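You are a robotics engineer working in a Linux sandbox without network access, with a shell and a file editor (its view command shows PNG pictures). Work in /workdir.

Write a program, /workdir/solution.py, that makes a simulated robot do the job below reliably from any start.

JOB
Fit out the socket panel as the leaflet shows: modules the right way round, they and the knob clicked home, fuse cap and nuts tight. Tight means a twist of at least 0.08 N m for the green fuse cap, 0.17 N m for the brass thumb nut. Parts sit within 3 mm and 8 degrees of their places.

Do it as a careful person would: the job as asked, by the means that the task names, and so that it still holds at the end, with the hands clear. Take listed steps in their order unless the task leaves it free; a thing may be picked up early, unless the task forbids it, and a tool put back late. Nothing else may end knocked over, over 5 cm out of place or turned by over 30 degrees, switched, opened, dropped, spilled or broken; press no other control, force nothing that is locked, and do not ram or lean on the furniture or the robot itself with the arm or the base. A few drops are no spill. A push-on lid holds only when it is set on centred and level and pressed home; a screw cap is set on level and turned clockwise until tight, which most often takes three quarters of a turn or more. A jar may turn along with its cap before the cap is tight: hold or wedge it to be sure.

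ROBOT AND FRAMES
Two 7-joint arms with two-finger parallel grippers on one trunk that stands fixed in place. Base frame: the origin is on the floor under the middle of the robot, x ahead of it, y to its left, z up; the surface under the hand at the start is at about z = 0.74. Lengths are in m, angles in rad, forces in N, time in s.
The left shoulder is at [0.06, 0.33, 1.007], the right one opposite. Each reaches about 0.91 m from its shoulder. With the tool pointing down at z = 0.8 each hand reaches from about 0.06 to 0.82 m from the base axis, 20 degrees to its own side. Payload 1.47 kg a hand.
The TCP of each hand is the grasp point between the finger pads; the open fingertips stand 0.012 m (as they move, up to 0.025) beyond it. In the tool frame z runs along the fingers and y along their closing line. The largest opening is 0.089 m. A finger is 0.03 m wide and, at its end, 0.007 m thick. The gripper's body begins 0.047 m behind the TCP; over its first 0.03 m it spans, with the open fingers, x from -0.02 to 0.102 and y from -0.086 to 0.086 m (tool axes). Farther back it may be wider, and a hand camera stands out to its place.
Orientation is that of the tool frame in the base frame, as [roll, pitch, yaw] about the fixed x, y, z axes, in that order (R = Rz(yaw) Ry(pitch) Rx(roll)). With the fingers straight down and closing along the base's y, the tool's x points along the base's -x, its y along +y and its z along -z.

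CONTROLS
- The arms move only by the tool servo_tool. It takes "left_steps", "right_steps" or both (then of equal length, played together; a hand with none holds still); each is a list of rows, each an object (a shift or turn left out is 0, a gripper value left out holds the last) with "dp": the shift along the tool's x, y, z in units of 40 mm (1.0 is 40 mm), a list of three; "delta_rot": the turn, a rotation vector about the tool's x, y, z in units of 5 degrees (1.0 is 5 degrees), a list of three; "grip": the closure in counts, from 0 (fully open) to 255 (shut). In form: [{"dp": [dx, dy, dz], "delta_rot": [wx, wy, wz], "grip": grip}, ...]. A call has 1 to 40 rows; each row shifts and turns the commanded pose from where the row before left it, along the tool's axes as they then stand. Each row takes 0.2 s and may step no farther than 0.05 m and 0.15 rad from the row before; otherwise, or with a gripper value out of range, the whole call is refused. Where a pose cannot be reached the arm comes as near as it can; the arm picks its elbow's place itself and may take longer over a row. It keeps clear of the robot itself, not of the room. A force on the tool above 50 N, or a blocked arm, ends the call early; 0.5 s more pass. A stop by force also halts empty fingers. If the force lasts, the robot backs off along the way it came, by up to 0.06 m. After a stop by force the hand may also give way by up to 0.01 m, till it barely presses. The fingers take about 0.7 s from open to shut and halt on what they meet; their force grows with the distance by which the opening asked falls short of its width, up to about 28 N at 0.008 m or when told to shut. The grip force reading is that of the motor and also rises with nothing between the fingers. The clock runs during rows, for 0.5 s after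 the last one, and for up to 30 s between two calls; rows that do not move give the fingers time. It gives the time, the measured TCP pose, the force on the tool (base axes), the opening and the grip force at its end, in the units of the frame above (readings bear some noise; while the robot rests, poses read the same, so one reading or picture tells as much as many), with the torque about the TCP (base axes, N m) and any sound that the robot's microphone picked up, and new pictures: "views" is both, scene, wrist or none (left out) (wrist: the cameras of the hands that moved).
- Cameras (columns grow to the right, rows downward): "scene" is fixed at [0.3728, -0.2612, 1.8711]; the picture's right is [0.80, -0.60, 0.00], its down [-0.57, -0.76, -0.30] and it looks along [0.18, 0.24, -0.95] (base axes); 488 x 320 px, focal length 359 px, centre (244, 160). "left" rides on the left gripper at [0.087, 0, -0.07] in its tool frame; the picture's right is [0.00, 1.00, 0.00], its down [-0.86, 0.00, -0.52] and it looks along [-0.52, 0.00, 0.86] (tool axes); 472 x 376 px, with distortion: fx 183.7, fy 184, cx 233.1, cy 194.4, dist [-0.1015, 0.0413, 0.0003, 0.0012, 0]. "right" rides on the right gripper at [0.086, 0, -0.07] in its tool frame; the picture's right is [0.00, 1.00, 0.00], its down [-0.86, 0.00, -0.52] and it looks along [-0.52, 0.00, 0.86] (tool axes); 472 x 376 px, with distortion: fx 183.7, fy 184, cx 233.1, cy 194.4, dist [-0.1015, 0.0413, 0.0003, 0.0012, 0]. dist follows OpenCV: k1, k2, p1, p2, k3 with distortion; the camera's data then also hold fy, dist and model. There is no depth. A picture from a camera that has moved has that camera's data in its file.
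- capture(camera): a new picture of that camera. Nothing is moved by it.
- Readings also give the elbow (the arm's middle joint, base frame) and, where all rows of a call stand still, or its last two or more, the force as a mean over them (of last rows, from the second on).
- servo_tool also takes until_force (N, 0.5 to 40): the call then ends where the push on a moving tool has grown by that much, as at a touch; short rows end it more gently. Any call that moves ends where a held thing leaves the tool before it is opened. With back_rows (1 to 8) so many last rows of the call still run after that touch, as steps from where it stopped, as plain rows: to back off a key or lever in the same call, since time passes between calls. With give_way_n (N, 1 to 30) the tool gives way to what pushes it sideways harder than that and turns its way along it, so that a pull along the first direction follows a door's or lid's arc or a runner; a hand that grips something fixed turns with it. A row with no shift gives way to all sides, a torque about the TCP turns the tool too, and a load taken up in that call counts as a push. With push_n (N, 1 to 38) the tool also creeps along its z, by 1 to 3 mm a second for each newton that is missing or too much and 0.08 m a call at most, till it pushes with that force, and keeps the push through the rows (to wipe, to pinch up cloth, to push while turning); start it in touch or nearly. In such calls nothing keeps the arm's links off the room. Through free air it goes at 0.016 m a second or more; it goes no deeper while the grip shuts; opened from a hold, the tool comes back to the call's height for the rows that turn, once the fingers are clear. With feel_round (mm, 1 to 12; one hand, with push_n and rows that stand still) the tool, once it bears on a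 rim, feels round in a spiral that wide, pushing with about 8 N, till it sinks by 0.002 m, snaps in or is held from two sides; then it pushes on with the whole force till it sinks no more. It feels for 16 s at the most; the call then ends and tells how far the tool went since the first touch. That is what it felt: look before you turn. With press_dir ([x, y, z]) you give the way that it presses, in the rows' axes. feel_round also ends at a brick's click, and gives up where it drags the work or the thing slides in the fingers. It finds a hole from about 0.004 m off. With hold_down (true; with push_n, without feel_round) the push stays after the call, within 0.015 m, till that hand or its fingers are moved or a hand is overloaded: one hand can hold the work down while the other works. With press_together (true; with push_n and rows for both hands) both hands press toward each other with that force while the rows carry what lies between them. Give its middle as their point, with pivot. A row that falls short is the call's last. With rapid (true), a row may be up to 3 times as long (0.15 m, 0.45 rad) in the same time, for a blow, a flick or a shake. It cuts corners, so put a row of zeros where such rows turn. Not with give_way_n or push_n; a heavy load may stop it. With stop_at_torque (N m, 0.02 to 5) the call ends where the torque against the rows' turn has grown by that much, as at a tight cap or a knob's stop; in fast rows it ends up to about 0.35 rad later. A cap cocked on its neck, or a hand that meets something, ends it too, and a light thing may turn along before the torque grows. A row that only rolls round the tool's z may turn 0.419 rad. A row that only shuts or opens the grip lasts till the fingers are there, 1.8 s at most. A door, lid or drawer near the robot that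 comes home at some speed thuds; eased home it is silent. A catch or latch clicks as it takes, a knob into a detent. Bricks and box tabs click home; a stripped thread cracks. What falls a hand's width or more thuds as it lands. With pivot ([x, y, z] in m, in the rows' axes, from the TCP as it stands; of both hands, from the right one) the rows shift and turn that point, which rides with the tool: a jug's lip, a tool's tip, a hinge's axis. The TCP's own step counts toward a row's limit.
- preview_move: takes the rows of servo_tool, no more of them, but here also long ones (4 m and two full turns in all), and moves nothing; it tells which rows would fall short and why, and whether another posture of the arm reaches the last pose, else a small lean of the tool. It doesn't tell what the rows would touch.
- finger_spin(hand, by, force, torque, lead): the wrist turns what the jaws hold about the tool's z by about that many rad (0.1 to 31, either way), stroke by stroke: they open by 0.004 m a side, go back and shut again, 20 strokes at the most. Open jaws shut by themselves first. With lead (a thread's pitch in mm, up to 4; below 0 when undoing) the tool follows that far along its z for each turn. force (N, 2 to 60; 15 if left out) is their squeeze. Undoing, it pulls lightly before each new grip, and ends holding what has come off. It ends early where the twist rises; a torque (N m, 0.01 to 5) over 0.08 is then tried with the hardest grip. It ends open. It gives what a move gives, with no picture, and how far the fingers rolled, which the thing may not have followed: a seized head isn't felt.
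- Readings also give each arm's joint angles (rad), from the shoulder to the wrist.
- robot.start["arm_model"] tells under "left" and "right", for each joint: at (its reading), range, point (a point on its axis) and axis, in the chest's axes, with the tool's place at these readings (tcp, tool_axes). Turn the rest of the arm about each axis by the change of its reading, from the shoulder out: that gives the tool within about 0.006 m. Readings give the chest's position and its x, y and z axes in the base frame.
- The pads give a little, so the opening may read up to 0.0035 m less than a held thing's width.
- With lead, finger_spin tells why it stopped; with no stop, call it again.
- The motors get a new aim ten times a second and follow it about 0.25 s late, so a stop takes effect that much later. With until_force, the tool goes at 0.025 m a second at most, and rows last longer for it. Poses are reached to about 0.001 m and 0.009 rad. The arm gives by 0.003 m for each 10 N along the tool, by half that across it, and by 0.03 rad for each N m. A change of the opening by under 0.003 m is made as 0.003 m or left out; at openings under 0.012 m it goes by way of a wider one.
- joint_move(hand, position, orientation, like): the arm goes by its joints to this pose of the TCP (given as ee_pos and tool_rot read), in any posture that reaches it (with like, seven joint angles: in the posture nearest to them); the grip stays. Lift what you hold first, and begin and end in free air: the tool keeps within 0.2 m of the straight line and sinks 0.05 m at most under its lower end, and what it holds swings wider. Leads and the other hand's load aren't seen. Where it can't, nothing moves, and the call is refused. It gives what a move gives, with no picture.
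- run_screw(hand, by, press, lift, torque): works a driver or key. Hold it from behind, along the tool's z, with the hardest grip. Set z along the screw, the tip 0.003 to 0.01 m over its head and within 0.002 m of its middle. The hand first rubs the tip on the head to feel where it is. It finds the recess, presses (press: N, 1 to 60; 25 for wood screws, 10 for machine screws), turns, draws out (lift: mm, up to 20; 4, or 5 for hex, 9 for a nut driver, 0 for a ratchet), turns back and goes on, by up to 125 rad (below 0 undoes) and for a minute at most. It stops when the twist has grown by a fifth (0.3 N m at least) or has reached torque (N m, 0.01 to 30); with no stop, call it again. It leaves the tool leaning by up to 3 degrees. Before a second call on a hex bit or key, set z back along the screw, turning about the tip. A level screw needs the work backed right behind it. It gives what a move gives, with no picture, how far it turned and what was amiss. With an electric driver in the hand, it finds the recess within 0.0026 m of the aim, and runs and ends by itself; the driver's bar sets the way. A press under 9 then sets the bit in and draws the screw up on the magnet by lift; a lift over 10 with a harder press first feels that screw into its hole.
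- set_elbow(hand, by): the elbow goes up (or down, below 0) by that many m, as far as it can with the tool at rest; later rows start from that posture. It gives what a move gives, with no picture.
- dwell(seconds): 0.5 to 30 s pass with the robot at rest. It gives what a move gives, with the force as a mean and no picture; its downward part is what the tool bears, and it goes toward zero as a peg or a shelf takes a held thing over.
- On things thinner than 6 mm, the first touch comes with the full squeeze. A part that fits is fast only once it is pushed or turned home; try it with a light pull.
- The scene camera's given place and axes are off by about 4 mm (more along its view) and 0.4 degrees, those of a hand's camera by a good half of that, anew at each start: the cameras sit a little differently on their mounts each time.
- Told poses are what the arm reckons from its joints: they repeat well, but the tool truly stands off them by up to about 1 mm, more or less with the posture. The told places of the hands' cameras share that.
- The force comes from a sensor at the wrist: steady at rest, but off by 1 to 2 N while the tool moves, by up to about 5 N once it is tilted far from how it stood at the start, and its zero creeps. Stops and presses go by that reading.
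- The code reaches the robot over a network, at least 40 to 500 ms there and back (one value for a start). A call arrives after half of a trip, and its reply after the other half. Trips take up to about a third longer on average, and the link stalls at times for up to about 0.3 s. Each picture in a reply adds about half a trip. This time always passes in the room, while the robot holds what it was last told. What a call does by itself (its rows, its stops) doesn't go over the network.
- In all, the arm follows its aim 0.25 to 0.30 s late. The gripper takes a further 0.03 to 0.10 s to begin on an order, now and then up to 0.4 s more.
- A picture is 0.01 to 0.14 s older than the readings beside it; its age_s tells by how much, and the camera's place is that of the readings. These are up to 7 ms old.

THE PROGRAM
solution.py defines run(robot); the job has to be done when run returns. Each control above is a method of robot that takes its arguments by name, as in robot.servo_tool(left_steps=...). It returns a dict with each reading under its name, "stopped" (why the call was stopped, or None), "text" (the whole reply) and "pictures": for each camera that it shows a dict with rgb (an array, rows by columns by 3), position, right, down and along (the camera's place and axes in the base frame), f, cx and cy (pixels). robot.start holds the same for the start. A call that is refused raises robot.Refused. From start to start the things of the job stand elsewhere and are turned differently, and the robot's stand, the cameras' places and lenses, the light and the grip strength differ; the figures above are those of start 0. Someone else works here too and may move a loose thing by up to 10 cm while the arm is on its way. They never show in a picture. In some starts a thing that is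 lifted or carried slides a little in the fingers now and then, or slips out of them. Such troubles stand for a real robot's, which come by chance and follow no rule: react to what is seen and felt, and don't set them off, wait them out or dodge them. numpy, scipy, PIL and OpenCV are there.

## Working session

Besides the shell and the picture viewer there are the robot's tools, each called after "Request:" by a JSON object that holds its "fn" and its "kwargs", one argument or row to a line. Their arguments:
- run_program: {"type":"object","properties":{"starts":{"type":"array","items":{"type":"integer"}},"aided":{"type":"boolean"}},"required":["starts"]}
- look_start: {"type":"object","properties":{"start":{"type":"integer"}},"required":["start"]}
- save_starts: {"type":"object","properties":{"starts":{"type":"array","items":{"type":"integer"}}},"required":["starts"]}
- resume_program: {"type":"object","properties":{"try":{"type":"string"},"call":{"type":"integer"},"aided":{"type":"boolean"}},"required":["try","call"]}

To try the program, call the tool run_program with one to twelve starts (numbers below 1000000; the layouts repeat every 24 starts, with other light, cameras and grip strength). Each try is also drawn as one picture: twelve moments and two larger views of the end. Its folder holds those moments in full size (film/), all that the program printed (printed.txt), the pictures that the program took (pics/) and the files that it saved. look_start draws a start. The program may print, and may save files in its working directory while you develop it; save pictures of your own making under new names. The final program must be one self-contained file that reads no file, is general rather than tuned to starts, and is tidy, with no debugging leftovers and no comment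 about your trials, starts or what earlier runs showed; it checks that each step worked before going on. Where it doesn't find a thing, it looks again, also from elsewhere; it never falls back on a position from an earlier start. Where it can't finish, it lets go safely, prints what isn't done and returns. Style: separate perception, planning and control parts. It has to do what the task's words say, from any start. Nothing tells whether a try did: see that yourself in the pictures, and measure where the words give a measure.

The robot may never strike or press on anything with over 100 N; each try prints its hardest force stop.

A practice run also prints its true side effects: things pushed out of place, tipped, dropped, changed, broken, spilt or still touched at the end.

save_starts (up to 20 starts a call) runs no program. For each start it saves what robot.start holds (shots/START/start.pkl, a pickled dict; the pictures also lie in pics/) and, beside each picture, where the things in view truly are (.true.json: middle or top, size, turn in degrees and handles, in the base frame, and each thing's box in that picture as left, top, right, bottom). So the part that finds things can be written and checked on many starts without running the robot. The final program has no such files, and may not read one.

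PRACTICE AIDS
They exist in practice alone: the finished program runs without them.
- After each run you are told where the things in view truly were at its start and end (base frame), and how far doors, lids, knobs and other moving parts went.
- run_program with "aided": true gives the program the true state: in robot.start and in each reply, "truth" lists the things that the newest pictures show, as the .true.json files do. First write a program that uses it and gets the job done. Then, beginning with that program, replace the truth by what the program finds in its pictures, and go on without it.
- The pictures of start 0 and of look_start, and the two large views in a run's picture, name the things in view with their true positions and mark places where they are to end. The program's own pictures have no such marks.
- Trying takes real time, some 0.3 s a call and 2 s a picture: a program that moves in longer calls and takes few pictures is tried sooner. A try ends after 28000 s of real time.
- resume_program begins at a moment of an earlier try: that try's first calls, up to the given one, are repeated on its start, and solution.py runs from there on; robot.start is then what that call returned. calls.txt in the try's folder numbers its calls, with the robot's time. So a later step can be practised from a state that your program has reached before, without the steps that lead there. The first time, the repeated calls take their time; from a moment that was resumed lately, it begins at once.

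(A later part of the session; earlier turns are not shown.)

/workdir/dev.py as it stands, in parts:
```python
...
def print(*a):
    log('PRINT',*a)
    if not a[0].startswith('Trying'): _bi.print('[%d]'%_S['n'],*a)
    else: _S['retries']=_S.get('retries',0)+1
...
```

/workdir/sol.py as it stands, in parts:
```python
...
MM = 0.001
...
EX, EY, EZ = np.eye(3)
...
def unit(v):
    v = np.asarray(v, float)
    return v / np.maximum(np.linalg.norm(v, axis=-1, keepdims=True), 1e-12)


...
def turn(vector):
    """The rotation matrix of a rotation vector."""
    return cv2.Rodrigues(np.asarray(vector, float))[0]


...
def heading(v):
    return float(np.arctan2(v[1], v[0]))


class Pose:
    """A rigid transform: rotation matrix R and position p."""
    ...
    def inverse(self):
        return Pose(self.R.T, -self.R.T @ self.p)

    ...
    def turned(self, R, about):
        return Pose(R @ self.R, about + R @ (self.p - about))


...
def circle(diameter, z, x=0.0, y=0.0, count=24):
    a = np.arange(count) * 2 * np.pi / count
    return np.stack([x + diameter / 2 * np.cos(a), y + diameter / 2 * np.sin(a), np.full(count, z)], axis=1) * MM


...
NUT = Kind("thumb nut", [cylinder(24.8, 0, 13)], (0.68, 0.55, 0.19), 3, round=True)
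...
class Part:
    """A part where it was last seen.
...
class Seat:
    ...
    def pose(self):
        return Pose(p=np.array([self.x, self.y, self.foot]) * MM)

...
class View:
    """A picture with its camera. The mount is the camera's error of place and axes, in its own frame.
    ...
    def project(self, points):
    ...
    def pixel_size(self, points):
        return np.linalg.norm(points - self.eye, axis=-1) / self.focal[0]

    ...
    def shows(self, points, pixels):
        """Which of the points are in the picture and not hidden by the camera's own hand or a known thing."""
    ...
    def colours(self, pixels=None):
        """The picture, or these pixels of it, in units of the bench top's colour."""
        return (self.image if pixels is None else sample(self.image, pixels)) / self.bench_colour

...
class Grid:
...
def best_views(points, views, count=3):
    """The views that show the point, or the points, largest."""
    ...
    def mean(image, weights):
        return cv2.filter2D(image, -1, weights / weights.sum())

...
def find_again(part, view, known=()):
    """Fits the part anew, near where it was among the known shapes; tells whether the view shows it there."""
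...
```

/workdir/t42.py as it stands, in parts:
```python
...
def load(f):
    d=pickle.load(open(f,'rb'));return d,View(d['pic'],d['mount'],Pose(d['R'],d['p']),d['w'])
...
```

```bash
cd /workdir && cat src/40_control.py && cat t42.py t43.py && cat exp_nut.py && cat nuts.py
```

```text
# ======================================================================================================
# Control
# ======================================================================================================

STILL = {"dp": [0, 0, 0]}


class Mishap(Exception):
    """Something has not gone as planned; the step may be tried again."""


class Arm:
    """One arm. aim is the pose that it has been asked for, pose the one that it reads."""

    def __init__(self, robot, side):
        self.robot, self.side = robot, side
        self.mount, self.camera = np.zeros(6), None
        self.parked, self.heard = False, ""
        self._read(robot.start)
        self.aim = self.pose
        self.chain = Chain(robot.start, side, self.pose)
        self.start_view = self._view(robot.start)

    def _read(self, reply):
        angles, place = reply[self.side + "_tool_rot"], reply[self.side + "_ee_pos"]
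        self.pose = Pose(Rotation.from_euler("xyz", angles).as_matrix(), place)
        self.joints = np.array(reply[self.side + "_joint angles"])
        self.opening = reply[self.side + "_gripper_width"]
        self.heard += " " + str(reply.get("heard", ""))
        self.stopped = reply["stopped"]
        self.parked = False
        if self.stopped:
            self.aim = self.pose

    def _view(self, reply):
        view = View(reply["pictures"][self.side], self.mount, self.pose, self.opening)
        self.camera = self.pose.inverse() * view.pose
        return view

    def _stop(self):
        return Mishap(f"the {self.side} arm was {self.stopped.split(';')[0]}")

    def look(self):
        return self._view(self.robot.capture(camera=self.side))

    def rows(self, rows, **options):
        """Plays the rows; tells whether they ran to their end."""
        for first in range(0, len(rows), 40):
            self._read(self.robot.servo_tool(**{self.side + "_steps": rows[first:first + 40]}, **options))
            if self.stopped:
                return False
        return True

    def _straight(self, goal, step=0.04):
        """The rows that take the aim straight to the goal."""
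        change, self.aim = self.aim.inverse() * goal, goal
        turning = turn_vector(change.R)
        count = int(max(np.linalg.norm(change.p) / step, np.linalg.norm(turning) / 0.13)) + 1
        return [{"dp": (turn(-k * turning / count) @ change.p / count / 0.04).tolist(),
                 "delta_rot": (turning / count / (5 * DEG)).tolist()} for k in range(count)]

    def _rolling(self, angle, step=0.4):
        """The rows that roll the aim about the tool's z."""
        self.aim, count = self.aim * Pose(turn(angle * EZ)), int(abs(angle) / step) + 1
        return [{"delta_rot": [0, 0, angle / count / (5 * DEG)]}] * count

    def go(self, goal, step=0.04, rest=0, **options):
        """Moves straight to the goal; tells whether it came there without a stop."""
        return self.rows(self._straight(goal, step) + [STILL] * rest, **options)

    def move(self, goal, **options):
        if not self.go(goal, **options):
            raise self._stop()

    def rise(self, by=HOVER):
        self.move(self.aim.shifted(by * EZ), step=0.02)

    def _joint_move(self, pose, joints, splits=2):
        """One move by the joints; where the robot refuses it, it is made in two halves."""
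        try:
            self.aim = pose
            self._read(self.robot.joint_move(hand=self.side, position=pose.p.tolist(), like=joints.tolist(),
                                             orientation=Rotation.from_matrix(pose.R).as_euler("xyz").tolist()))
        except self.robot.Refused as refusal:
            self.aim = self.pose
            if not splits:
                raise Mishap(f"the {self.side} arm refused a move: {refusal}") from None
            halfway = (self.joints + joints) / 2
            self._joint_move(self.chain.follow(halfway)[0], halfway, splits - 1)
            if not self.stopped:
                self._joint_move(pose, joints, splits - 1)

    def swing(self, goal, joints):
        """Goes to the goal by the joints, to end in this posture. If something is in the way, it goes back."""
        before = self.pose, self.joints
        self._joint_move(goal, joints)
        if self.stopped:
            stop = self._stop()
            if "left the tool" not in self.stopped:
                self._joint_move(*before)
            raise stop

    def trim(self, goal, shift=1.3 * MM, angle=0.7 * DEG, tries=2):
        """Takes out what the arm stands off the goal."""
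        def off_by(most_shift, most_angle):
            return (np.linalg.norm((self.pose.p - goal.p) * (1, 1, 0.5)) > most_shift
                    or np.linalg.norm(turn_vector(self.pose.R.T @ goal.R)) > most_angle)

        for _ in range(tries):
            if off_by(shift, angle):
                self.aim = self.pose
                self.move(goal, rest=1)
        if off_by(4 * MM, 3 * DEG):
            self.aim = self.pose
            raise Mishap(f"the {self.side} arm falls short of its goal")

    def feel_down(self, goal, force=4, step=4 * MM):
        """Goes to the goal unless it touches something first; tells whether it did touch."""
        if self.go(goal, step=step, until_force=force):
            return False
        if "force" not in self.stopped:
            raise self._stop()
        return True

    def _push(self, seconds, **options):
        down = self.pose.R.T @ -EZ
        self.rows([STILL] * round(seconds / 0.2), press_dir=down.round(4).tolist(), **options)
        self.aim = self.pose

    def feel_in(self, force, radius):
        """Feels round on a rim until the held part sinks in."""
        self._push(1, push_n=force, feel_round=radius)
        if not self.stopped:
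            self.ease_off()

    def press(self, force, seconds):
        """Presses down, giving way to all sides."""
        self._push(seconds, push_n=force, give_way_n=min(force, 2))

    def ease_off(self):
        self.press(1, 1.6)

    def set_opening(self, opening):
        self.rows([{"grip": closure(opening)}])

    def reach_round(self, goal, opening, lift):
        """Opens the fingers and rolls them, lifted, to the goal; tells whether they came there."""
        back = twist(self.side, self.aim) - twist(self.side, goal)
        rows = [{"grip": closure(opening)}] + self._straight(goal.shifted(lift * EZ) * Pose(turn(-back * EZ)))
        return self.rows(rows + [STILL] + self._rolling(back) + self._straight(goal) + [STILL])

    def wring(self, angle, sink, step, torque):
        """Shuts the fingers and rolls them clockwise; gives how far, and whether the twist has risen to torque.

        Both are done in one call, so that the twist counts from its reading with the fingers open.
        """
        before = twist(self.side, self.pose)
        rows = [{"grip": closure(0)}] + self._straight(self.aim.shifted(-sink * EZ)) + self._rolling(angle, step)
        self.rows(rows, stop_at_torque=torque)
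        return before - twist(self.side, self.pose), "torque" in (self.stopped or "")


def closure(opening):
    return int(np.clip(round(255 * (1 - opening / FULL_OPENING)), 0, 255))
import sys,pickle,glob,cv2,numpy as np
from sol import *
def load(f):
    d=pickle.load(open(f,'rb'));return d,View(d['pic'],d['mount'],Pose(d['R'],d['p']),d['w'])
if __name__=='__main__':
    T=[]
    for a in sys.argv[1:]:
        run,lo,hi=a.split(':')
        for k in range(int(lo),int(hi)+1):
            try: d,v=load('runs/%s/v%03d.pkl'%(run,k))
            except FileNotFoundError: continue
            N=[t for t in d['truth'] if 'thumb' in t['name']]
            if not N: continue
            t=min(N,key=lambda t:np.linalg.norm(np.array(t['centre'])-d['p']));u,w=v.project(t['centre'])
            im=np.uint8(np.clip(d['pic']['rgb'][...,::-1]*(200/np.percentile(d['pic']['rgb'],70)),0,255))
            r=int(.021/v.pixel_size(np.array(t['centre'])))
            c=cv2.resize(cv2.getRectSubPix(im,(2*r,2*r),(float(u),float(w))),(200,200),interpolation=cv2.INTER_CUBIC)
            cv2.putText(c,'%s v%d t%s'%(run.split('start')[1],k,t['tilt']),(3,14),0,.45,(0,0,255),1);T.append(c)
    while len(T)%9: T.append(T[0]*0)
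    cv2.imwrite('v/a.png',np.vstack([np.hstack(T[k:k+9]) for k in range(0,len(T),9)]))
import glob,pickle,sys,json,cv2,numpy as np
from sol import *
from t42 import load
COL={d:Shape([cylinder(d,10,13)],spacing=1*MM) for d in (13,14,15)}
def feats(pose,v):
    return [slide_search(s,pose,[v],1.5*MM,.5*MM,pose.R.T[:2])[0] for s in COL.values()]
rows=[]
def add(tag,label,pose,v):
    m=pose((0,0,.013));f=unit(v.eye-m)@pose.R[:,2];P=pose(circle(16,13));px=v.project(P)
    if f>.3 and v.shows(P,px).all(): rows.append((tag,label,f,v.pixel_size(m)*1000,*feats(pose,v)))
for run in sorted(glob.glob('runs/03[027]_*')):
    for f in sorted(glob.glob(run+'/v*.pkl')):
        d=pickle.load(open(f,'rb'));k=int(f[-7:-4])
        if k<14: 
            e=pickle.load(open(run+'/v014.pkl','rb'));d['loose']=e['loose']
            if d['cam']!=e['cam']: continue
            d['mount']=e['mount']
        elif d['done']<16 and '037' not in run: continue
        v=View(d['pic'],d['mount'],Pose(d['R'],d['p']),d['w'])
        for name,R,p in d['loose']:
            if name!='thumb nut': continue
            part=Part(NUT,Pose(R,p),sure=True)
            if not best_views(part.centre,[v]) or not find_again(part,v): continue
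            pose=part.pose;other=pose.turned(turn(np.pi*pose.R[:,0]),part.centre)
            inv='037' in run and (pose.R[2,2]<.9 or part.centre[0]<.4)
            add(f[5:-4],int(inv),pose,v);add(f[5:-4],int(not inv),other,v)
pickle.dump(rows,open('v/nutrows.pkl','wb'))
A=np.array([r[1:] for r in rows]);np.set_printoptions(precision=2,suppress=True,linewidth=160)
print(A[A[:,0]==1]);N=A[A[:,0]==0];w=N[:,2]/N[:,1]
for lo,hi in ((0,1.2),(1.2,1.6),(1.6,2),(2,2.6),(2.6,9)):
    s=N[(w>=lo)&(w<hi)]
    if len(s): print(lo,hi,len(s),np.percentile(s[:,3:],[50,95,100],axis=0).T.ravel())
def _nuts(): return [(np.round(t['centre'],4).tolist(),t['tilt'],t['foot_top_z']) for t in _S['truth'] if 'thumb' in t['name']]
def _exp(robot):
    job=Job(robot);job.survey();seat=LEAFLET[16]
    part=job.next_part(seat)
    part.pose=part.pose.turned(turn(np.pi*EX),part.centre)
    for k in range(5):
        room=Room(job.bench,part);move=plan_move(part,seat,room)
        log('STAGE',k,'belief z',part.pose.R[:,2])
        job.pick(part,move.grasp,room);log('NUTS',_nuts())
        if move.seats:
            job.carry(part,move.grasp,move.end,.03,room);log('NUTS',_nuts())
            job.put_aside(part,move.grasp,[]);log('NUTS',_nuts());break
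        job.set_down(part,move.grasp,move.end,room)
        if part.pose.R[2,2]>-.5:
            job.look_closely(part.centre,.8,.17);log('NUTS',_nuts())
    job.finish()
_run=_exp
# crops of every nut that is held over a stud, one row per run
import glob,sys,json,cv2,numpy as np
rows=[]
for d in sorted(sum((glob.glob('runs/%s_*'%a) for a in sys.argv[1:]),[]),key=lambda d:int(d.split('start')[1])):
    T=[]
    for f in sorted(glob.glob(d+'/pics/*_[lr]*.png'),key=lambda f:int(f.split('/')[-1].split('_')[0])):
        j=json.load(open(f[:-3]+'json'));p=np.array(j['position'])+.125*np.array(j['along'])+.026*np.array(j['down'])
        im=cv2.imread(f);c=im[220:245,221:246].reshape(-1,3)/np.percentile(im[:320].reshape(-1,3),90,axis=0);b,g,r=np.median(c,0)
        if b<.55*g and .9<r/g<1.5 and .505<p[0]<.62 and p[2]>.8:
            c=np.float32(im[205:261,206:262]);c=np.uint8(np.clip(c*170/np.median(c[18:40,18:40,2]),0,255))
            T.append(cv2.resize(c,(104,104),interpolation=cv2.INTER_CUBIC))
    if not T: continue
    lab=np.zeros((104,60,3),np.uint8);cv2.putText(lab,d.split('start')[1],(2,60),0,.75,(255,255,255),2)
    if len(T)>5: print(d,len(T))
    rows.append(np.hstack([lab]+(T[-5:]+[T[0]*0]*5)[:5]))
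while len(rows)%3: rows.append(rows[0]*0)
n=len(rows)//3
cv2.imwrite('v/nuts.png',np.hstack([np.vstack(rows[k*n:k*n+n]) for k in range(3)]))
```

```bash
cd /workdir && cat dev.py res.py build.sh ed.py; ls; ls runs | tail -30
```

```text
# ---------------- development hooks ----------------
DEV=dict(go_on=True)
import time as _time, pickle as _pickle, traceback as _tb, builtins as _bi
np.set_printoptions(precision=1,suppress=True,linewidth=200)
_L=open('log.txt','w');_S=dict(n=0,clock=0,truth=[],views=0,t0=_time.time(),elbow=9,job=None)
def log(*a): _bi.print('[%d %.0fs]'%(_S['n'],_S['clock']),*a,file=_L,flush=True)
def print(*a):
    log('PRINT',*a)
    if not a[0].startswith('Trying'): _bi.print('[%d]'%_S['n'],*a)
    else: _S['retries']=_S.get('retries',0)+1
def fp(q): return '(%.1f %.1f %.1f tw%.0f ln%.0f)'%(*(q.p*1000),yaw_of(q)/DEG,np.arcsin(np.clip(q.R[2,0],-1,1))/DEG)
def dp(a,b): return 'd%s r%s'%((a.p-b.p)*1000,(turn_vector(a.R@b.R.T)/DEG).round(2).tolist())
class _Robot:
    def __init__(s,r): s._r=r;s.start=r.start;s.Refused=r.Refused
    def __getattr__(s,name):
        def call(**k):
            try: o=getattr(s._r,name)(**k)
            except s.Refused as e:
                log('REFUSED',name,e,np.degrees(k.get('like',[])).round());raise
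            if name=='joint_move' and np.abs(np.array(o[k['hand']+'_joint angles'])-k['like']).max()>.15: log('POSTURE-DIFF',np.degrees(k['like']).round())
            _S['n']+=1;_S['clock']=o.get('clock',_S['clock'])
            if o.get('truth'): _S['truth']=o['truth']
            if 'right_elbow' in o and o['right_elbow'][0]>.12: _S['elbow']=min(_S['elbow'],o['right_elbow'][1])
            side=k.get('hand') or k.get('camera') or ('left' if 'left_steps' in k else 'right')
            ex=[l for l in o['text'].split('\n') if l and not l.startswith(('left_','right_','chest','clock','left joints','right joints','hardest','stops so far'))];ex=[l.split('; the commanded')[0].replace('the force on the tool changed by as much as was asked','TOUCH').replace('it sank and bears again, or is held from two sides','SANK').replace('tool went since the first touch','went') for l in ex]
            if name!='capture':
                log('   ',name[:5],side[0],len(k.get(side+'_steps',[])),{a:b for a,b in k.items() if 'steps' not in a and a not in('hand','like','orientation','position')} or '','p',np.array(o[side+'_ee_pos'])*1000,'F',np.array(o[side+'_ft_force']),*(['Tz',o[side+'_ft_torque'][2],'G',o[side+'_grip_force']] if 'stop_at_torque' in k else []),'w%.1f'%(o[side+'_gripper_width']*1000),'q',np.round(np.degrees(o[side+'_joint angles'])).astype(int),ex or '')
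            return o
        return call
def _wrap(owner,name,after=None,before=None):
    f=owner[name] if isinstance(owner,dict) else getattr(owner,name)
    def g(*a,**k):
        c=before(*a,**k) if before else None
        r=f(*a,**k)
        if after: after(r,c,*a,**k)
        return r
    if isinstance(owner,dict): owner[name]=g
    else: setattr(owner,name,g)
def _true(c):
    T=[t for t in _S['truth'] if np.linalg.norm(np.array(t['centre'])-c)<.02]
    if not T: return ''
    t=min(T,key=lambda t:np.linalg.norm(np.array(t['centre'])-c));return 'TRUE-err %s yaw %s tilt %s foot %s'%((c-t['centre'])*1000,t['yaw'],t['tilt'],t['foot_top_z'][0])
def _save(r,c,arm):
    r.id=_S['views'];_S['views']+=1;job=_S['job'];log('  view',r.id,arm.side)
    _pickle.dump(dict(pic=dict(rgb=(r.image//128).astype(np.uint8),position=r.told.p,right=r.told.R[:,0],down=r.told.R[:,1],along=r.told.R[:,2],f=r.focal[0],fy=r.focal[1],cx=r.middle[0]+.5,cy=r.middle[1]+.5,dist=r.dist),p=r.tool.p,R=r.tool.R,w=arm.opening,mount=arm.mount,cam=arm.side,truth=_S['truth'],
        panel=job.bench and (job.bench.panel.R,job.bench.panel.p),loose=job.bench and [(p.kind.name,p.pose.R,p.pose.p) for p in job.bench.loose],done=len(job.done)),open('v%03d.pkl'%r.id,'wb'))
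_wrap(Arm,'look',_save)
_wrap(Job,'__init__',lambda r,c,s,robot:_S.update(job=s))
_wrap(Job,'fill',before=lambda s,seat:log('=====',seat,'real %.0f'%(_time.time()-_S['t0'])))
_wrap(Job,'survey',lambda r,c,s:log('SURVEY',s.bench.panel.p*1000,[(a.mount[:3]*1000,a.mount[3:]/DEG) for a in s.arms.values()],len(s.bench.loose),[(p.kind.name,'%.2f'%p.match+('' if p.sure else 'u')+('' if p.upright else 'L'),int(p.centre[0]*100),int(p.centre[1]*100)) for p in s.bench.loose]))
_wrap(Job,'search',lambda r,c,s,kind,near=None,**k:log('SEARCHED',kind.name,s.bench.fuse_in_stand if kind is FUSE else '',[('%.2f'%p.match,'P'*p.perched,p.centre*1000,_true(p.pose(kind.shape.centre))) for p in s.bench.of_kind(kind)]))
G=globals()
_wrap(Bench,'perches',lambda r,c,s,kind,views,near:log('PERCHES',[('%.2f'%p.match,(p.centre*1000).round()) for p in r[:4]]))
_wrap(G,'examine_perched',lambda r,c,kind,place,views:log('PERCHED %.2f'%r.match,r.centre*1000,'tilt %.0f'%(angle_between(r.pose.R[:,2],EZ)/DEG),_true(r.pose(kind.shape.centre))))
_wrap(G,'plan_move',lambda m,c,part,*a:m and log('PLAN',m.grasp.side,fp(part.pose*m.grasp.hold),'w%.0f/%.0f'%(m.grasp.width*1000,m.grasp.opening*1000),'askew' if m.grasp.askew else '','->',m.end and fp(m.end*m.grasp.hold),'SEATS' if m.seats else 'relay','%.2f'%m.cost))
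_wrap(G,'find_again',lambda r,c,part,view,*a:log('AGAIN',r,'%.2f/%.2f'%(edge_match(part.kind.body,part.pose,[view]),colour_match(part.kind,part.pose,[view])),dp(part.pose,c),_true(part.pose(part.kind.shape.centre))),lambda part,view,*a:part.pose)
_wrap(G,'orient',lambda r,c,part:_S['job'].bench and part in _S['job'].bench.loose and log('ORIENT',part.sure,part.pose.R[:,2],part.pose.R[:,0]))
_wrap(G,'find_held',lambda r,c,kind,e,view:log('HELD %.2f'%edge_match(kind.shape,r,[view]),'tool d',view.tool.R.T@(r(kind.body.centre)-e(kind.body.centre))*1000,'r',view.tool.R.T@turn_vector(r.R@e.R.T)/DEG,_true(r(kind.shape.centre))))
_wrap(Bench,'locate_panel',lambda r,c,s,view,near,*a:log('PANEL',(r(near)-s.panel(near))*1000,'%.2f'%(turn_vector(r.R@s.panel.R.T)[2]/DEG)))
_wrap(Arm,'trim',lambda r,c,s,goal,*a,**k:log('TRIM',c,'->',dp(s.pose,goal)),lambda s,goal,*a,**k:dp(s.pose,goal))
_wrap(Job,'stroke',lambda r,c,s,part,grasp,seat,turned,*a:log('STROKE %.2f +%.2f'%(turned,r[0]),r[1]))
_wrap(Job,'offer',lambda r,c,s,part,grasp,*a:log('OFFERED',dp(s.arms[grasp.side].pose,r)))
import io as _io,zlib as _z,base64 as _b64
_NAMED={k:v for k,v in G.items() if isinstance(v,(Kind,Shape))};_NAMED.update({'seat%d'%i:s for i,s in enumerate(LEAFLET)});_NAMED['standbody']=FUSE_STAND.body
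_IDS={id(v):k for k,v in _NAMED.items()}
class _P(_pickle.Pickler):
    def persistent_id(s,o):
        if id(o) in _IDS: return _IDS[id(o)]
        if isinstance(o,_Robot): return 'robot'
        if isinstance(o,View): return 'view'
        if isinstance(o,type) and G.get(o.__name__) is o: return 'class:'+o.__name__
class _U(_pickle.Unpickler):
    def persistent_load(s,k): return s.robot if k=='robot' else None if k=='view' else G[k[6:]] if k.startswith('class:') else _NAMED[k]
def _keep(job):
    f=_io.BytesIO();_P(f,2).dump(job);open('state%02d_%d.bin'%(len(job.done),_S['n']),'wb').write(_z.compress(f.getvalue()))
_fill=Job.fill
def _fill2(s,seat):
    if seat in s.done: return
    try: _keep(s)
    except Exception as e: log('keep failed',repr(e))
    try: _fill(s,seat)
    except GivenUp as e:
        if not DEV.get('go_on'): raise
        print('SKIP',e);_S['skips']=_S.get('skips',0)+1
        if _S['skips']>1: raise
        try: s.recover([])
        except Exception as e: print('recover failed',e)
Job.fill=_fill2
_run=run
def _resume(blob,n):
    def init(s,robot):
        u=_U(_io.BytesIO(_z.decompress(_b64.b64decode(blob))));u.robot=robot;s.__dict__.update(u.load().__dict__);_S.update(job=s,n=n)
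        for p in s.bench.loose: p.views=[]
        s.random=np.random.default_rng(0)
    Job.__init__=init;Job.survey=lambda s:None
def run(robot):
    try: _run(_Robot(robot))
    except Exception: print(_tb.format_exc()[-900:])
    _bi.print('done',len(_S['job'].done),'calls',_S['n'],'views',_S['views'],'clock',_S['clock'],'real %.0f'%(_time.time()-_S['t0']),'elbow y',_S['elbow'],'retries',_S.get('retries'))
# res.py RUN k : builds a dev solution that resumes before seat k
import sys,glob,base64,os
os.system('./build.sh dev')
f=sorted(glob.glob('runs/%s/state%02d_*.bin'%(sys.argv[1],int(sys.argv[2]))))[0];n=int(f.split('_')[-1][:-4])
open('solution.py','a').write('\n_resume(%r,%d)\n'%(base64.b64encode(open(f,'rb').read()).decode(),n)+''.join(a+'\n' for a in sys.argv[3:]))
print('resume try',sys.argv[1],'call',n,os.path.getsize('solution.py'))
#!/bin/sh
cd /workdir; cat src/*.py > sol.py; cp sol.py solution.py
[ "$1" = dev ] && cat dev.py >> solution.py
exit 0
def sub(f,a,b,n=1):
    f='src/'+f if not f.startswith(('src','dev')) else f
    s=open(f).read();assert s.count(a)>=1,(f,a);open(f,'w').write(s.replace(a,b,n))
def cut(f,a,b,new):
    f='src/'+f if not f.startswith(('src','dev')) else f
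    s=open(f).read();i=s.index(a);j=s.index(b,i) if b else len(s);open(f,'w').write(s[:i]+new+s[j:])
build.sh
dbg.py
dev.py
e.py
ed.py
ends.py
exp_drop.py
exp_flip.py
exp_nut.py
exp_slip.py
exp_tip.py
exp_twist.py
fitpanel.py
geo.py
lg.sh
lib0.py
log.txt
lv.sh
meas.py
meas2.py
meas3.py
meas4.py
nuts.py
pics
prep.py
rep.py
res.py
runs
shots
slips.py
sol.py
solution.py
src
src_015
src_017
src_021
src_023
src_027
src_029
src_032
src_033
st.py
start0
sv.py
t1.py
t10.py
t11.py
t12.py
t13.py
t14.py
t15.py
t16.py
t17.py
t18.py
t19.py
t2.py
t20.py
t21.py
t22.py
t3.py
t4.py
t40.py
t41.py
t42.py
t43.py
t5.py
t6.py
t7.py
t8.py
t9.py
tag2.pkl
tag2.py
tagain.py
tbench.py
tcarry.py
tclut.py
tdet.py
tfuse0.py
tfuse1.py
tfuse2.py
tfuse3.py
tfuse4.py
th.py
thd.py
tmem.py
tnut.py
tperch.py
tpil.py
tplan.py
tplate.py
tstand.py
tsur.py
up.py
v
033_start72
033_start73
033_start74
033_start75
033_start76
033_start77
033_start78
033_start79
034_start80
034_start81
034_start82
034_start83
034_start84
034_start85
034_start86
034_start87
035_start88
035_start89
035_start90
035_start91
035_start92
035_start93
035_start94
035_start95
037_start105
037_start107
037_start16
037_start19
037_start50
037_start91
```

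```bash
cd /workdir && python3 t42.py 030_start37:76:76 030_start40:76:76 030_start43:65:65 030_start45:70:70 032_start52:63:63 030_start42:79:83 032_start38:96:100 032_start50:92:96 037_start19:17:24 && cat src/29_bench.py | sed -n 1,155p
```

```text
# The free part of the bench top, in the panel's frame: a wall bounds it on the right.
BENCH_LOW, BENCH_HIGH = np.array([-0.32, -0.595]), np.array([0.48, 0.95])
MAP = Grid(2 * MM, (0.1, -0.85), (1.15, 1.15))


class Bench:
    """What is known of the bench: the panel with what is fitted to it, the loose parts, and the rest."""

    def __init__(self, panel):
        self.panel = panel
        self.fitted, self.loose, self.fixtures = [], [], []
        self.misses = []  # the kinds and places at which a close look did not bear a sighting out
        self.rack, self.fuse_in_stand = None, True
        far, left, _ = np.moveaxis(panel.inverse()(MAP.at_height(TABLE_Z)), -1, 0)
        self.on_bench = far > BENCH_LOW[0]
        self.middle_area = np.abs(left) < 0.31
        self.leaflet_area = self.middle_area & (far > 0.27)
        out_of_sight = (left > 0.72) & (far > -0.04)
        self.walls = np.select([left < BENCH_LOW[1], out_of_sight], [2.0, 1.0], TABLE_Z)
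        self._set_clutter(TABLE_Z + 0.06 + 0.05 * (left > 0.45))

    def _set_clutter(self, heights):
        """The leaflet leans back as a ramp from its foot on; seen against it, low things seem tall."""
        heights = np.where(self.middle_area, np.minimum(heights, TABLE_Z + 0.06), heights)
        behind = np.logical_or.accumulate(self.leaflet_area & (heights > TABLE_Z + MM), axis=0)
        behind = ndimage.binary_opening(behind, np.ones((1, round(0.04 / MAP.cell))))
        ramp = TABLE_Z + 0.01 + 2.7 * MAP.cell * behind.cumsum(axis=0)
        self.clutter = np.where(behind, ramp, np.where(self.on_bench, heights, TABLE_Z)).astype(np.float32)

    def assembly(self):
        """The shapes of the panel and of what is fitted to it, with their poses in the panel's frame."""
        return [(PANEL, Pose()), (PANEL_FITTINGS, Pose())] + [(kind.shape, pose) for kind, pose in self.fitted]

    def shapes(self, without=None):
        return ([(shape, self.panel * pose) for shape, pose in self.assembly()] + self.fixtures
                + [(part.kind.shape, part.pose) for part in self.loose if part is not without])

    def heights(self, without=None):
        """The height of all known things over each cell of the map."""
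        heights = self.walls.astype(np.float32)
        tops = [pose(solid.corners) for shape, pose in self.shapes(without) for solid in shape.solids]
        for corners in sorted(tops, key=lambda c: c[:, 2].max()):
            cv2.fillConvexPoly(heights, MAP.outline(corners), float(corners[:, 2].max()), shift=4)
        return heights

    def view_of(self, part, view):
        """The view, knowing of the things that stand between its camera and the part."""
        around = part.centre + (part.pose(part.kind.skin) - part.centre) * (1.6, 1.6, 1)
        return view.behind([(shape, pose) for shape, pose in self.shapes(part) if shape is not RACK and any(
            solid.hides(pose.inverse()(around), pose.inverse()(view.eye)).any() for solid in shape.solids)])

    def of_kind(self, kind):
        return [part for part in self.loose if part.kind is kind]

    def sees_fuse_in_stand(self, views):
        for stand in self.of_kind(FUSE_STAND):
            pose = stand.pose * FUSE_IN_STAND
            near = [view.behind([(FUSE_STAND.body, stand.pose)]) for view in best_views(pose(FUSE.shape.high), views)]
            self.fuse_in_stand = slide_search(FUSE.body, pose, near, MM, MM)[0] > 0.26
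        return self.fuse_in_stand

    def _grid(self, cell):
        """A grid over the free part of the bench, and the heights of the known things on it."""
        grid = Grid(cell, self.panel.p[:2] + BENCH_LOW, self.panel.p[:2] + BENCH_HIGH)
        return grid, self.heights()[MAP.index(grid.xy)]

    def _is_new(self, part):
        """Whether the part is not one of the known ones, nor inside one; a thick part may lie in a plate's window."""
        thickness = part.kind.size.min()
        for other in self.loose + [Part(kind, self.panel * pose) for kind, pose in self.fitted]:
            if other.kind is part.kind and np.linalg.norm(other.centre - part.centre) < 22 * MM:
                return False
            outside = (other.kind.solids[0].planes @ np.r_[other.pose.inverse()(part.centre), 1]).max()
            if outside < 0.3 * thickness and not (other.kind in PLATES and thickness > other.kind.size[2]):
                return False
        return True

    def find_parts(self, wanted, views, near, radius, least=GOOD_MATCH):
        """Adds what the views show of the wanted parts within radius of near; tells whether they show any.

        wanted maps each kind to its number; least is the match that a part needs. Pale parts are not looked for
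        on the leaflet.
        """
        def possible(kind, places):
            far, left, _ = np.moveaxis(self.panel.inverse()(places), -1, 0)
            cells, off_its_pictures = MAP.index(places), (far < 0.31) | (np.abs(left) > 0.15)
            low = self.clutter[cells] < TABLE_Z + np.where(left < 0.52, 0.115, MM)  # other kits stand to the left
            free = np.where(self.leaflet_area[cells], off_its_pictures & (min(kind.colour) < 1), low)
            return free & (np.linalg.norm((places - near)[..., :2], axis=-1) < radius)

        (grid, heights), found, known = self._grid(2.5 * MM), [], len(self.loose)
        for kind in wanted:
            if kind in PLATES:
                others = [known for known in self.shapes() if any(known[0] is plate.shape for plate in PLATES)]
                found.append(find_plate(kind, views, (TABLE_Z + RACK.high[2], TABLE_Z), others))
            elif kind is FUSE:
                fine, tops = self._grid(1.5 * MM)
                bare = np.maximum(tops, self.clutter[MAP.index(fine.xy)]) < TABLE_Z + MM
                bare &= possible(kind, fine.at_height(TABLE_Z))
                found += [finder(views, fine, self.shapes(), bare) for finder in (find_lying_fuse, find_standing_fuse)]
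            else:
                places = [place for place in sightings(kind, views, grid, TABLE_Z)
                          if heights[grid.index(place)] < place[2] and possible(kind, place)]
                found += [examine(kind, place, views, TABLE_Z) for place in places[:60]]
        found = [part for part in found if part and part.match > FAIR_MATCH]
        for part in found:
            if not part.sure:
                orient(part)
            misses = sum(kind is part.kind and np.linalg.norm(at - part.centre) < 0.02 for kind, at in self.misses)
            part.match += (GOOD_MATCH - FAIR_MATCH) * (bool(part.sure and part.kind.marks) - 0.4 * misses)
        for part in sorted(found, key=lambda part: -part.match):
            if part.match > least and self._is_new(part) and len(self.of_kind(part.kind)) < wanted[part.kind]:
                self.loose.append(part)
        return len(self.loose) > known

    def perches(self, kind, views, near):
        """Parts of the kind as they seem to lie on or beside the known things about the point near, best first."""
        grid, heights = self._grid(2 * MM)
        beside = ndimage.maximum_filter(heights, round(0.05 / grid.cell))
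        tiles = (np.indices(grid.shape) % 6 == 0).all(axis=0) & (beside > TABLE_Z + MM) & (beside < 1)
        floors = heights, ndimage.maximum_filter(heights, round(kind.size.min() / grid.cell))
        places = np.unique(np.vstack([np.dstack([grid.xy, floor])[tiles] for floor in floors]), axis=0)
        masks = {view: cv2.GaussianBlur(np.float32(likeness(kind, view.colours())), (0, 0), 2) for view in views}
        shares = blend(places + 0.7 * kind.size.min() * EZ, views, lambda view, pixels: sample(masks[view], pixels))
        ranks = np.minimum(shares, 0.3) - 1.5 * np.linalg.norm((places - near)[:, :2], axis=1)
        places = [places[k] for k in np.argsort(-ranks) if shares[k] > 0.08][:60]
        found = [examine(kind, place + 0.5 * kind.size.min() * EZ, views, place[2]) for place in places]
        best = []
        for part in sorted((part for part in found if part), key=lambda part: -part.match):
            if self._is_new(part) and all(np.linalg.norm(part.centre - other.centre) > 0.025 for other in best):
                best.append(part)
        return best

    def find_perched(self, guess, views):
        """Adds the part that close views show perched about where the guess is; tells whether they do."""
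        part = examine_perched(guess.kind, guess.centre, [self.view_of(guess, view) for view in views])
        if part.match > 0.28 and self._is_new(part):
            self.loose.append(part)
        return part in self.loose

    def find_surroundings(self, views):
        """Places the rack under the narrow plate and maps whatever else stands on the bench."""
        for plate in self.of_kind(NARROW_PLATE):
            self.rack = level_pose(*plate.pose.p[:2], TABLE_Z, heading(plate.pose.R[:, 0]))
            self.fixtures.append((RACK, self.rack))
        coarse = Grid(4 * MM, MAP.low, MAP.xy[-1, -1] + MM)
        heights = ndimage.grey_opening(clutter_heights(views, self.shapes(), coarse), size=3)
        self._set_clutter(heights[coarse.index(MAP.xy)])

    def locate_panel(self, view, near, radius):
        """The panel's pose as one close view shows it around a point, which is given in the panel's frame."""
        shape = Shape.joined(self.assembly()[:1] + self.assembly()[2:], near, radius)
        return fit_pose(shape, self.panel, [view], level_spread(1.5 * MM, 0.3 * DEG))
```

View /workdir/v/a.png

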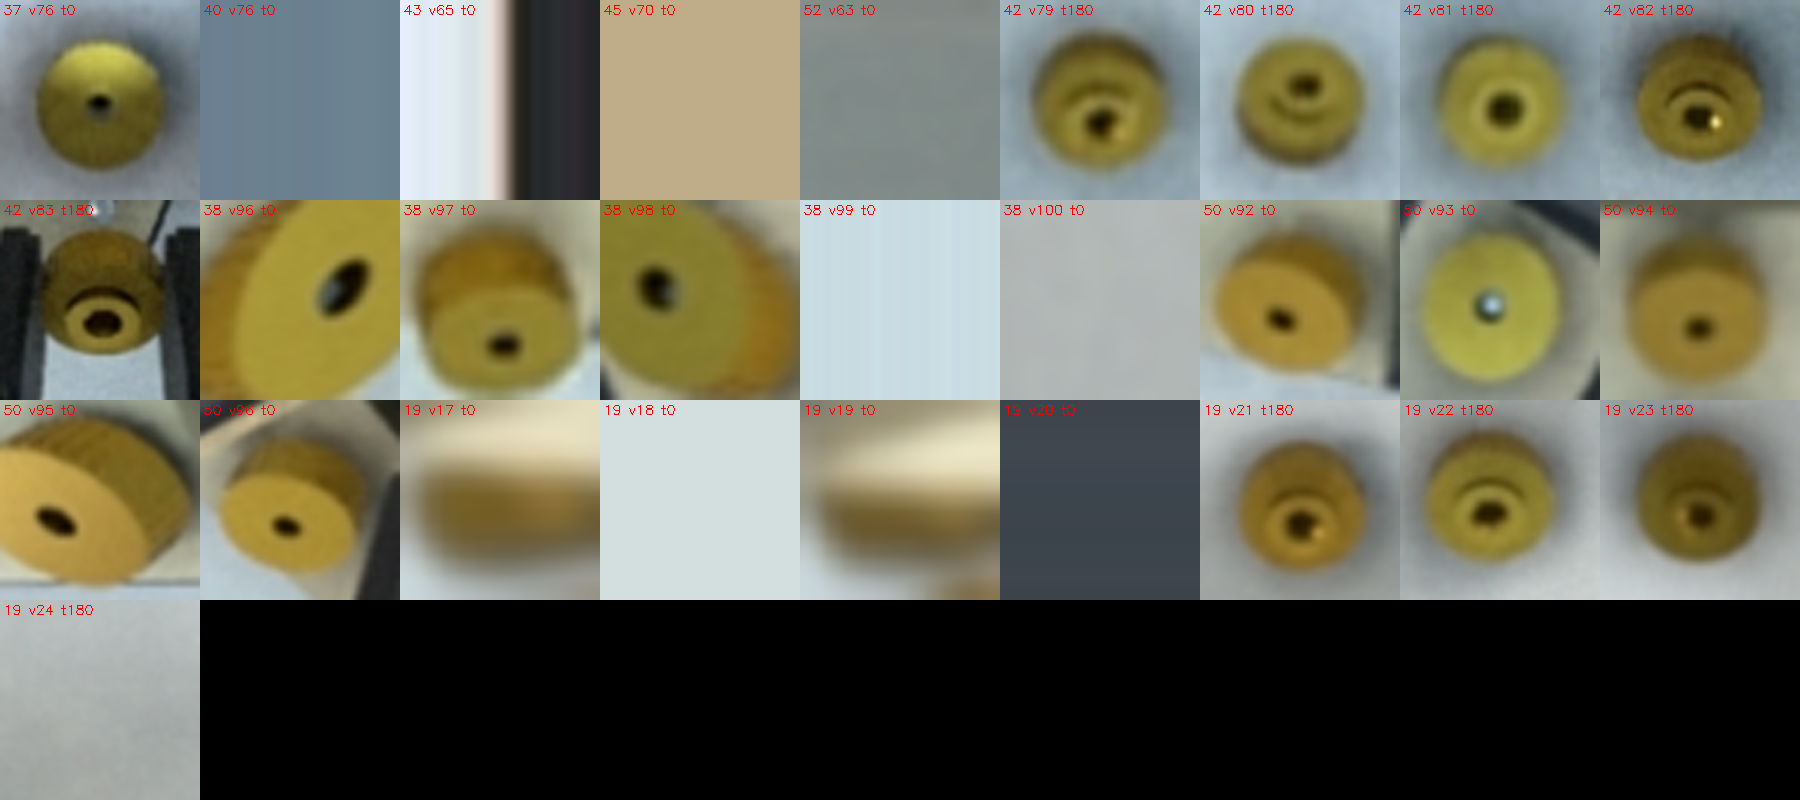

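```bash
cd /workdir && cat > t44.py <<'E'
import glob,pickle,sys,json,cv2,numpy as np
from sol import *
# collect (tag, pose, view data) of all loose nuts that close views show
S=[]
for run in sorted(glob.glob('runs/03[027]_*')+glob.glob('runs/029_*')+glob.glob('runs/027_start31')):
    for f in sorted(glob.glob(run+'/v*.pkl')):
        d=pickle.load(open(f,'rb'));k=int(f[-7:-4])
        if k<14:
            try: e=pickle.load(open(run+'/v014.pkl','rb'))
            except Exception: continue
            d['loose']=e['loose']
            if d['cam']!=e['cam']: continue
            d['mount']=e['mount']
        elif d['done']<16 and '037' not in run: continue
        v=View(d['pic'],d['mount'],Pose(d['R'],d['p']),d['w'])
        for name,R,p in d['loose'] or []:
            if name!='thumb nut': continue
            part=Part(NUT,Pose(R,p),sure=True)
            if not best_views(part.centre,[v]) or not find_again(part,v): continue
            S.append((f,d['mount'],part.pose.R,part.pose.p))
pickle.dump(S,open('v/nutset.pkl','wb'));print(len(S))
E
time python3 t44.py; sed -n 1,120p src/20_view.py
```

```text
854


# ======================================================================================================
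# Perception
# ======================================================================================================

HAND_ROW = 328  # below this row a hand camera sees only the gripper's body
RIDGE = 10000


def made_once(method):
    """Makes a property of a view that is worked out when it is first used, and is shared with its copies."""
    def get(view):
        if method not in view.made:
            view.made[method] = method(view)
        return view.made[method]

    return property(get)


def sample(image, pixels):
    """The image's values at the pixels, interpolated; zero outside of it."""
    flat = np.ascontiguousarray(pixels, np.float32).reshape(-1, 2)
    count = len(flat)
    padded = np.zeros((count // 1024 + 1, 1024, 2), np.float32)
    padded.reshape(-1, 2)[:count] = flat
    values = cv2.remap(image, padded, None, cv2.INTER_LINEAR).reshape(-1, *image.shape[2:])
    return np.float32(values[:count]).reshape(pixels.shape[:-1] + image.shape[2:])


class View:
    """A picture with its camera. The mount is the camera's error of place and axes, in its own frame.

    The picture and the images made from it are kept as scaled 16-bit numbers, which take little memory.
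    """

    def __init__(self, picture, mount=None, tool=None, opening=None):
        u, _, vt = np.linalg.svd(np.column_stack([picture[k] for k in ("right", "down", "along")]))
        self.told = Pose(u @ vt, picture["position"])
        self.focal = np.array([picture["f"], picture.get("fy", picture["f"])], float)
        self.middle = np.array([picture["cx"], picture["cy"]], float) - 0.5
        self.dist = np.asarray(picture.get("dist", np.zeros(5)), float)
        self.image = np.asarray(picture["rgb"], np.int16) * 128
        self.fingers = [] if tool is None else [(solid, tool) for solid in finger_solids(opening)]
        self.tool, self.screens = tool, self.fingers
        self.set_mount(np.zeros(6) if mount is None else mount)
        smooth = cv2.GaussianBlur(np.float32(self.image), (0, 0), 0.6)
        self.slopes = np.int16([np.rint(cv2.Scharr(smooth, -1, 1 - k, k) / 32) for k in (0, 1)])
        self.noise = float(np.percentile(self.steepness(), 40))
        self.made = {}

    def steepness(self):
        return np.sqrt((np.float32(self.slopes) ** 2).sum(axis=0).mean(axis=2))

    def set_mount(self, mount):
        self.pose = self.told * Pose(turn(mount[3:]), mount[:3])
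        self.eye = self.pose.p

    def project(self, points):
        local = (np.asarray(points, float) - self.eye) @ self.pose.R
        depth = np.maximum(local[..., 2], 1e-3)
        x, y = np.clip(local[..., 0] / depth, -3, 3), np.clip(local[..., 1] / depth, -3, 3)
        k1, k2, p1, p2, k3 = self.dist
        r2 = x * x + y * y
        radial = 1 + r2 * (k1 + r2 * (k2 + r2 * k3))
        bent = np.stack([x * radial + 2 * p1 * x * y + p2 * (r2 + 2 * x * x),
                         y * radial + 2 * p2 * x * y + p1 * (r2 + 2 * y * y)], axis=-1)
        return self.middle + self.focal * bent

    def outline(self, points):
        return cv2.convexHull(np.rint(self.project(points)).astype(np.int32))

    def covered_by(self, shapes, margin):
        """An image that tells where the shapes show at their poses, or within margin pixels."""
        covered = np.zeros(self.image.shape[:2], np.uint8)
        for shape, pose in shapes:
            for solid in shape.solids:
                cv2.fillConvexPoly(covered, self.outline(pose(solid.corners)), 1)
        return cv2.dilate(covered, np.ones((2 * margin + 1,) * 2, np.uint8)) > 0

    def pixel_size(self, points):
        return np.linalg.norm(points - self.eye, axis=-1) / self.focal[0]

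    def inside(self, pixels, border=3):
        height, width = self.image.shape[:2]
        u, v = pixels[..., 0], pixels[..., 1]
        return (u > border) & (v > border) & (u < width - 1 - border) & (v < height - 1 - border)

    def behind(self, shapes):
        """The same view, knowing that these shapes at their poses hide what lies behind them."""
        view = copy.copy(self)
        view.screens = self.screens + [(solid, pose) for shape, pose in shapes for solid in shape.solids]
        return view

    def shows(self, points, pixels):
        """Which of the points are in the picture and not hidden by the camera's own hand or a known thing."""
        shown = self.inside(pixels)
        if self.tool is not None:
            shown &= pixels[..., 1] < HAND_ROW
        for solid, pose in self.screens:
            back = pose.inverse()
            shown &= ~solid.hides(back(points), back(self.eye))
        return shown

    @made_once
    def open_area(self):
        """An image that is 255 where the camera's own hand does not cover the picture."""
        area = np.full(self.image.shape[:2], 255, np.uint8)
        if self.tool is not None:
            area[HAND_ROW:] = 0
        for solid, pose in self.fingers:
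            cv2.fillConvexPoly(area, self.outline(pose(solid.corners)), 0)
        return cv2.erode(area, np.ones((13, 13), np.uint8))

    def is_open(self, pixels):
        return sample(self.open_area, pixels) > 252

    @made_once
    def bench_colour(self):
        pixels = self.project(Grid(15 * MM, (0.3, -0.45), (0.85, 0.5)).at_height(TABLE_Z))
real	0m21.458s
user	0m20.381s
sys	0m1.004s
```

```bash
cd /workdir && cat > t45.py <<'E'
import pickle,cv2,numpy as np
from sol import *
def crescent(pose,view):
    """pose: tested face is at z=13"""
    eye=pose.inverse()(view.eye)
    arcs=np.array([circle(d,z,count=24)[np.arange(-3,4)] for d,z in ((11.5,13),(14,11.5),(18,10))])
    arcs=arcs+np.arange(-1.5,1.6,.5)[:,None,None,None]*MM*EX
    P=(pose*Pose(turn(heading(eye)*EZ)))(arcs);px=view.project(P)
    if not view.shows(P.reshape(-1,3),px.reshape(-1,2)).all(): return None
    L=view.colours(px)[...,:2].mean(axis=(2,3))
    return (1-L[:,1]/np.minimum(L[:,0],L[:,2])).max()
def hole(pose,view):
    xy=np.mgrid[-6:6.1:.5,-6:6.1:.5].reshape(2,-1).T;r=np.linalg.norm(xy,axis=1);xy,r=xy[r<6],r[r<6]
    L=view.colours(view.project(pose(np.c_[xy,np.full(len(xy),13)]*MM)));L=L[:,:2].mean(1)-L[:,2]
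    ref=np.median(L[r>5]);return 2*np.sqrt(np.clip(1-L/ref,0,1).sum()*.25/np.pi)
rows=[];crops=[]
for f,mount,R,p in pickle.load(open('v/nutset.pkl','rb')):
    d=pickle.load(open(f,'rb'));v=View(d['pic'],mount,Pose(d['R'],d['p']),d['w'])
    pose=Pose(R,p)
    for q in pose,pose.turned(turn(np.pi*pose.R[:,0]),pose(NUT.body.centre)):
        m=q((0,0,.013));fa=unit(v.eye-m)@q.R[:,2]
        if fa<.3: continue
        c=crescent(q,v)
        if c is None: continue
        rows.append((fa,v.pixel_size(m)*1000,c,hole(q,v)))
        u,w=v.project(q(NUT.body.centre));r=int(.019/v.pixel_size(m))
        im=np.uint8(np.clip(d['pic']['rgb'][...,::-1]*(200/np.percentile(d['pic']['rgb'],70)),0,255))
        cr=cv2.resize(cv2.getRectSubPix(im,(2*r,2*r),(float(u),float(w))),(120,120),interpolation=cv2.INTER_CUBIC)
        cv2.putText(cr,f[5:-4].replace('_start','/'),(1,10),0,.38,(0,0,255),1);cv2.putText(cr,'f%.2f c%.2f h%.1f'%(fa,c,rows[-1][3]),(1,116),0,.38,(255,0,0),1);crops.append(cr)
A=np.array(rows);np.set_printoptions(precision=2,suppress=True,linewidth=160)
close=np.flatnonzero(A[:,1]<1.25);o=close[np.argsort(-A[close,2])]
print(len(A),len(close));print(np.percentile(A[close,2],[5,25,50,75,85,90,95]),np.percentile(A[close,3],[5,25,50,75,85,90,95]))
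far=np.flatnonzero(A[:,1]>=1.25);o2=far[np.argsort(-A[far,2])]
print(np.percentile(A[far,2],[5,25,50,75,85,90,95]),np.percentile(A[far,3],[5,25,50,75,85,90,95]))
T=[crops[k] for k in list(o[:45])+list(o2[:30])]
cv2.imwrite('v/a.png',np.vstack([np.hstack(T[k:k+15]) for k in range(0,len(T),15)]))
E
python3 t45.py
```

```text
823 335
[-0.03 -0.01 -0.    0.01  0.01  0.02  0.28] [4.09 4.38 4.61 4.9  5.15 5.3  5.47]
[-0.09 -0.02 -0.01  0.    0.01  0.01  0.01] [2.6  3.47 3.97 4.32 4.55 4.7  4.86]
```

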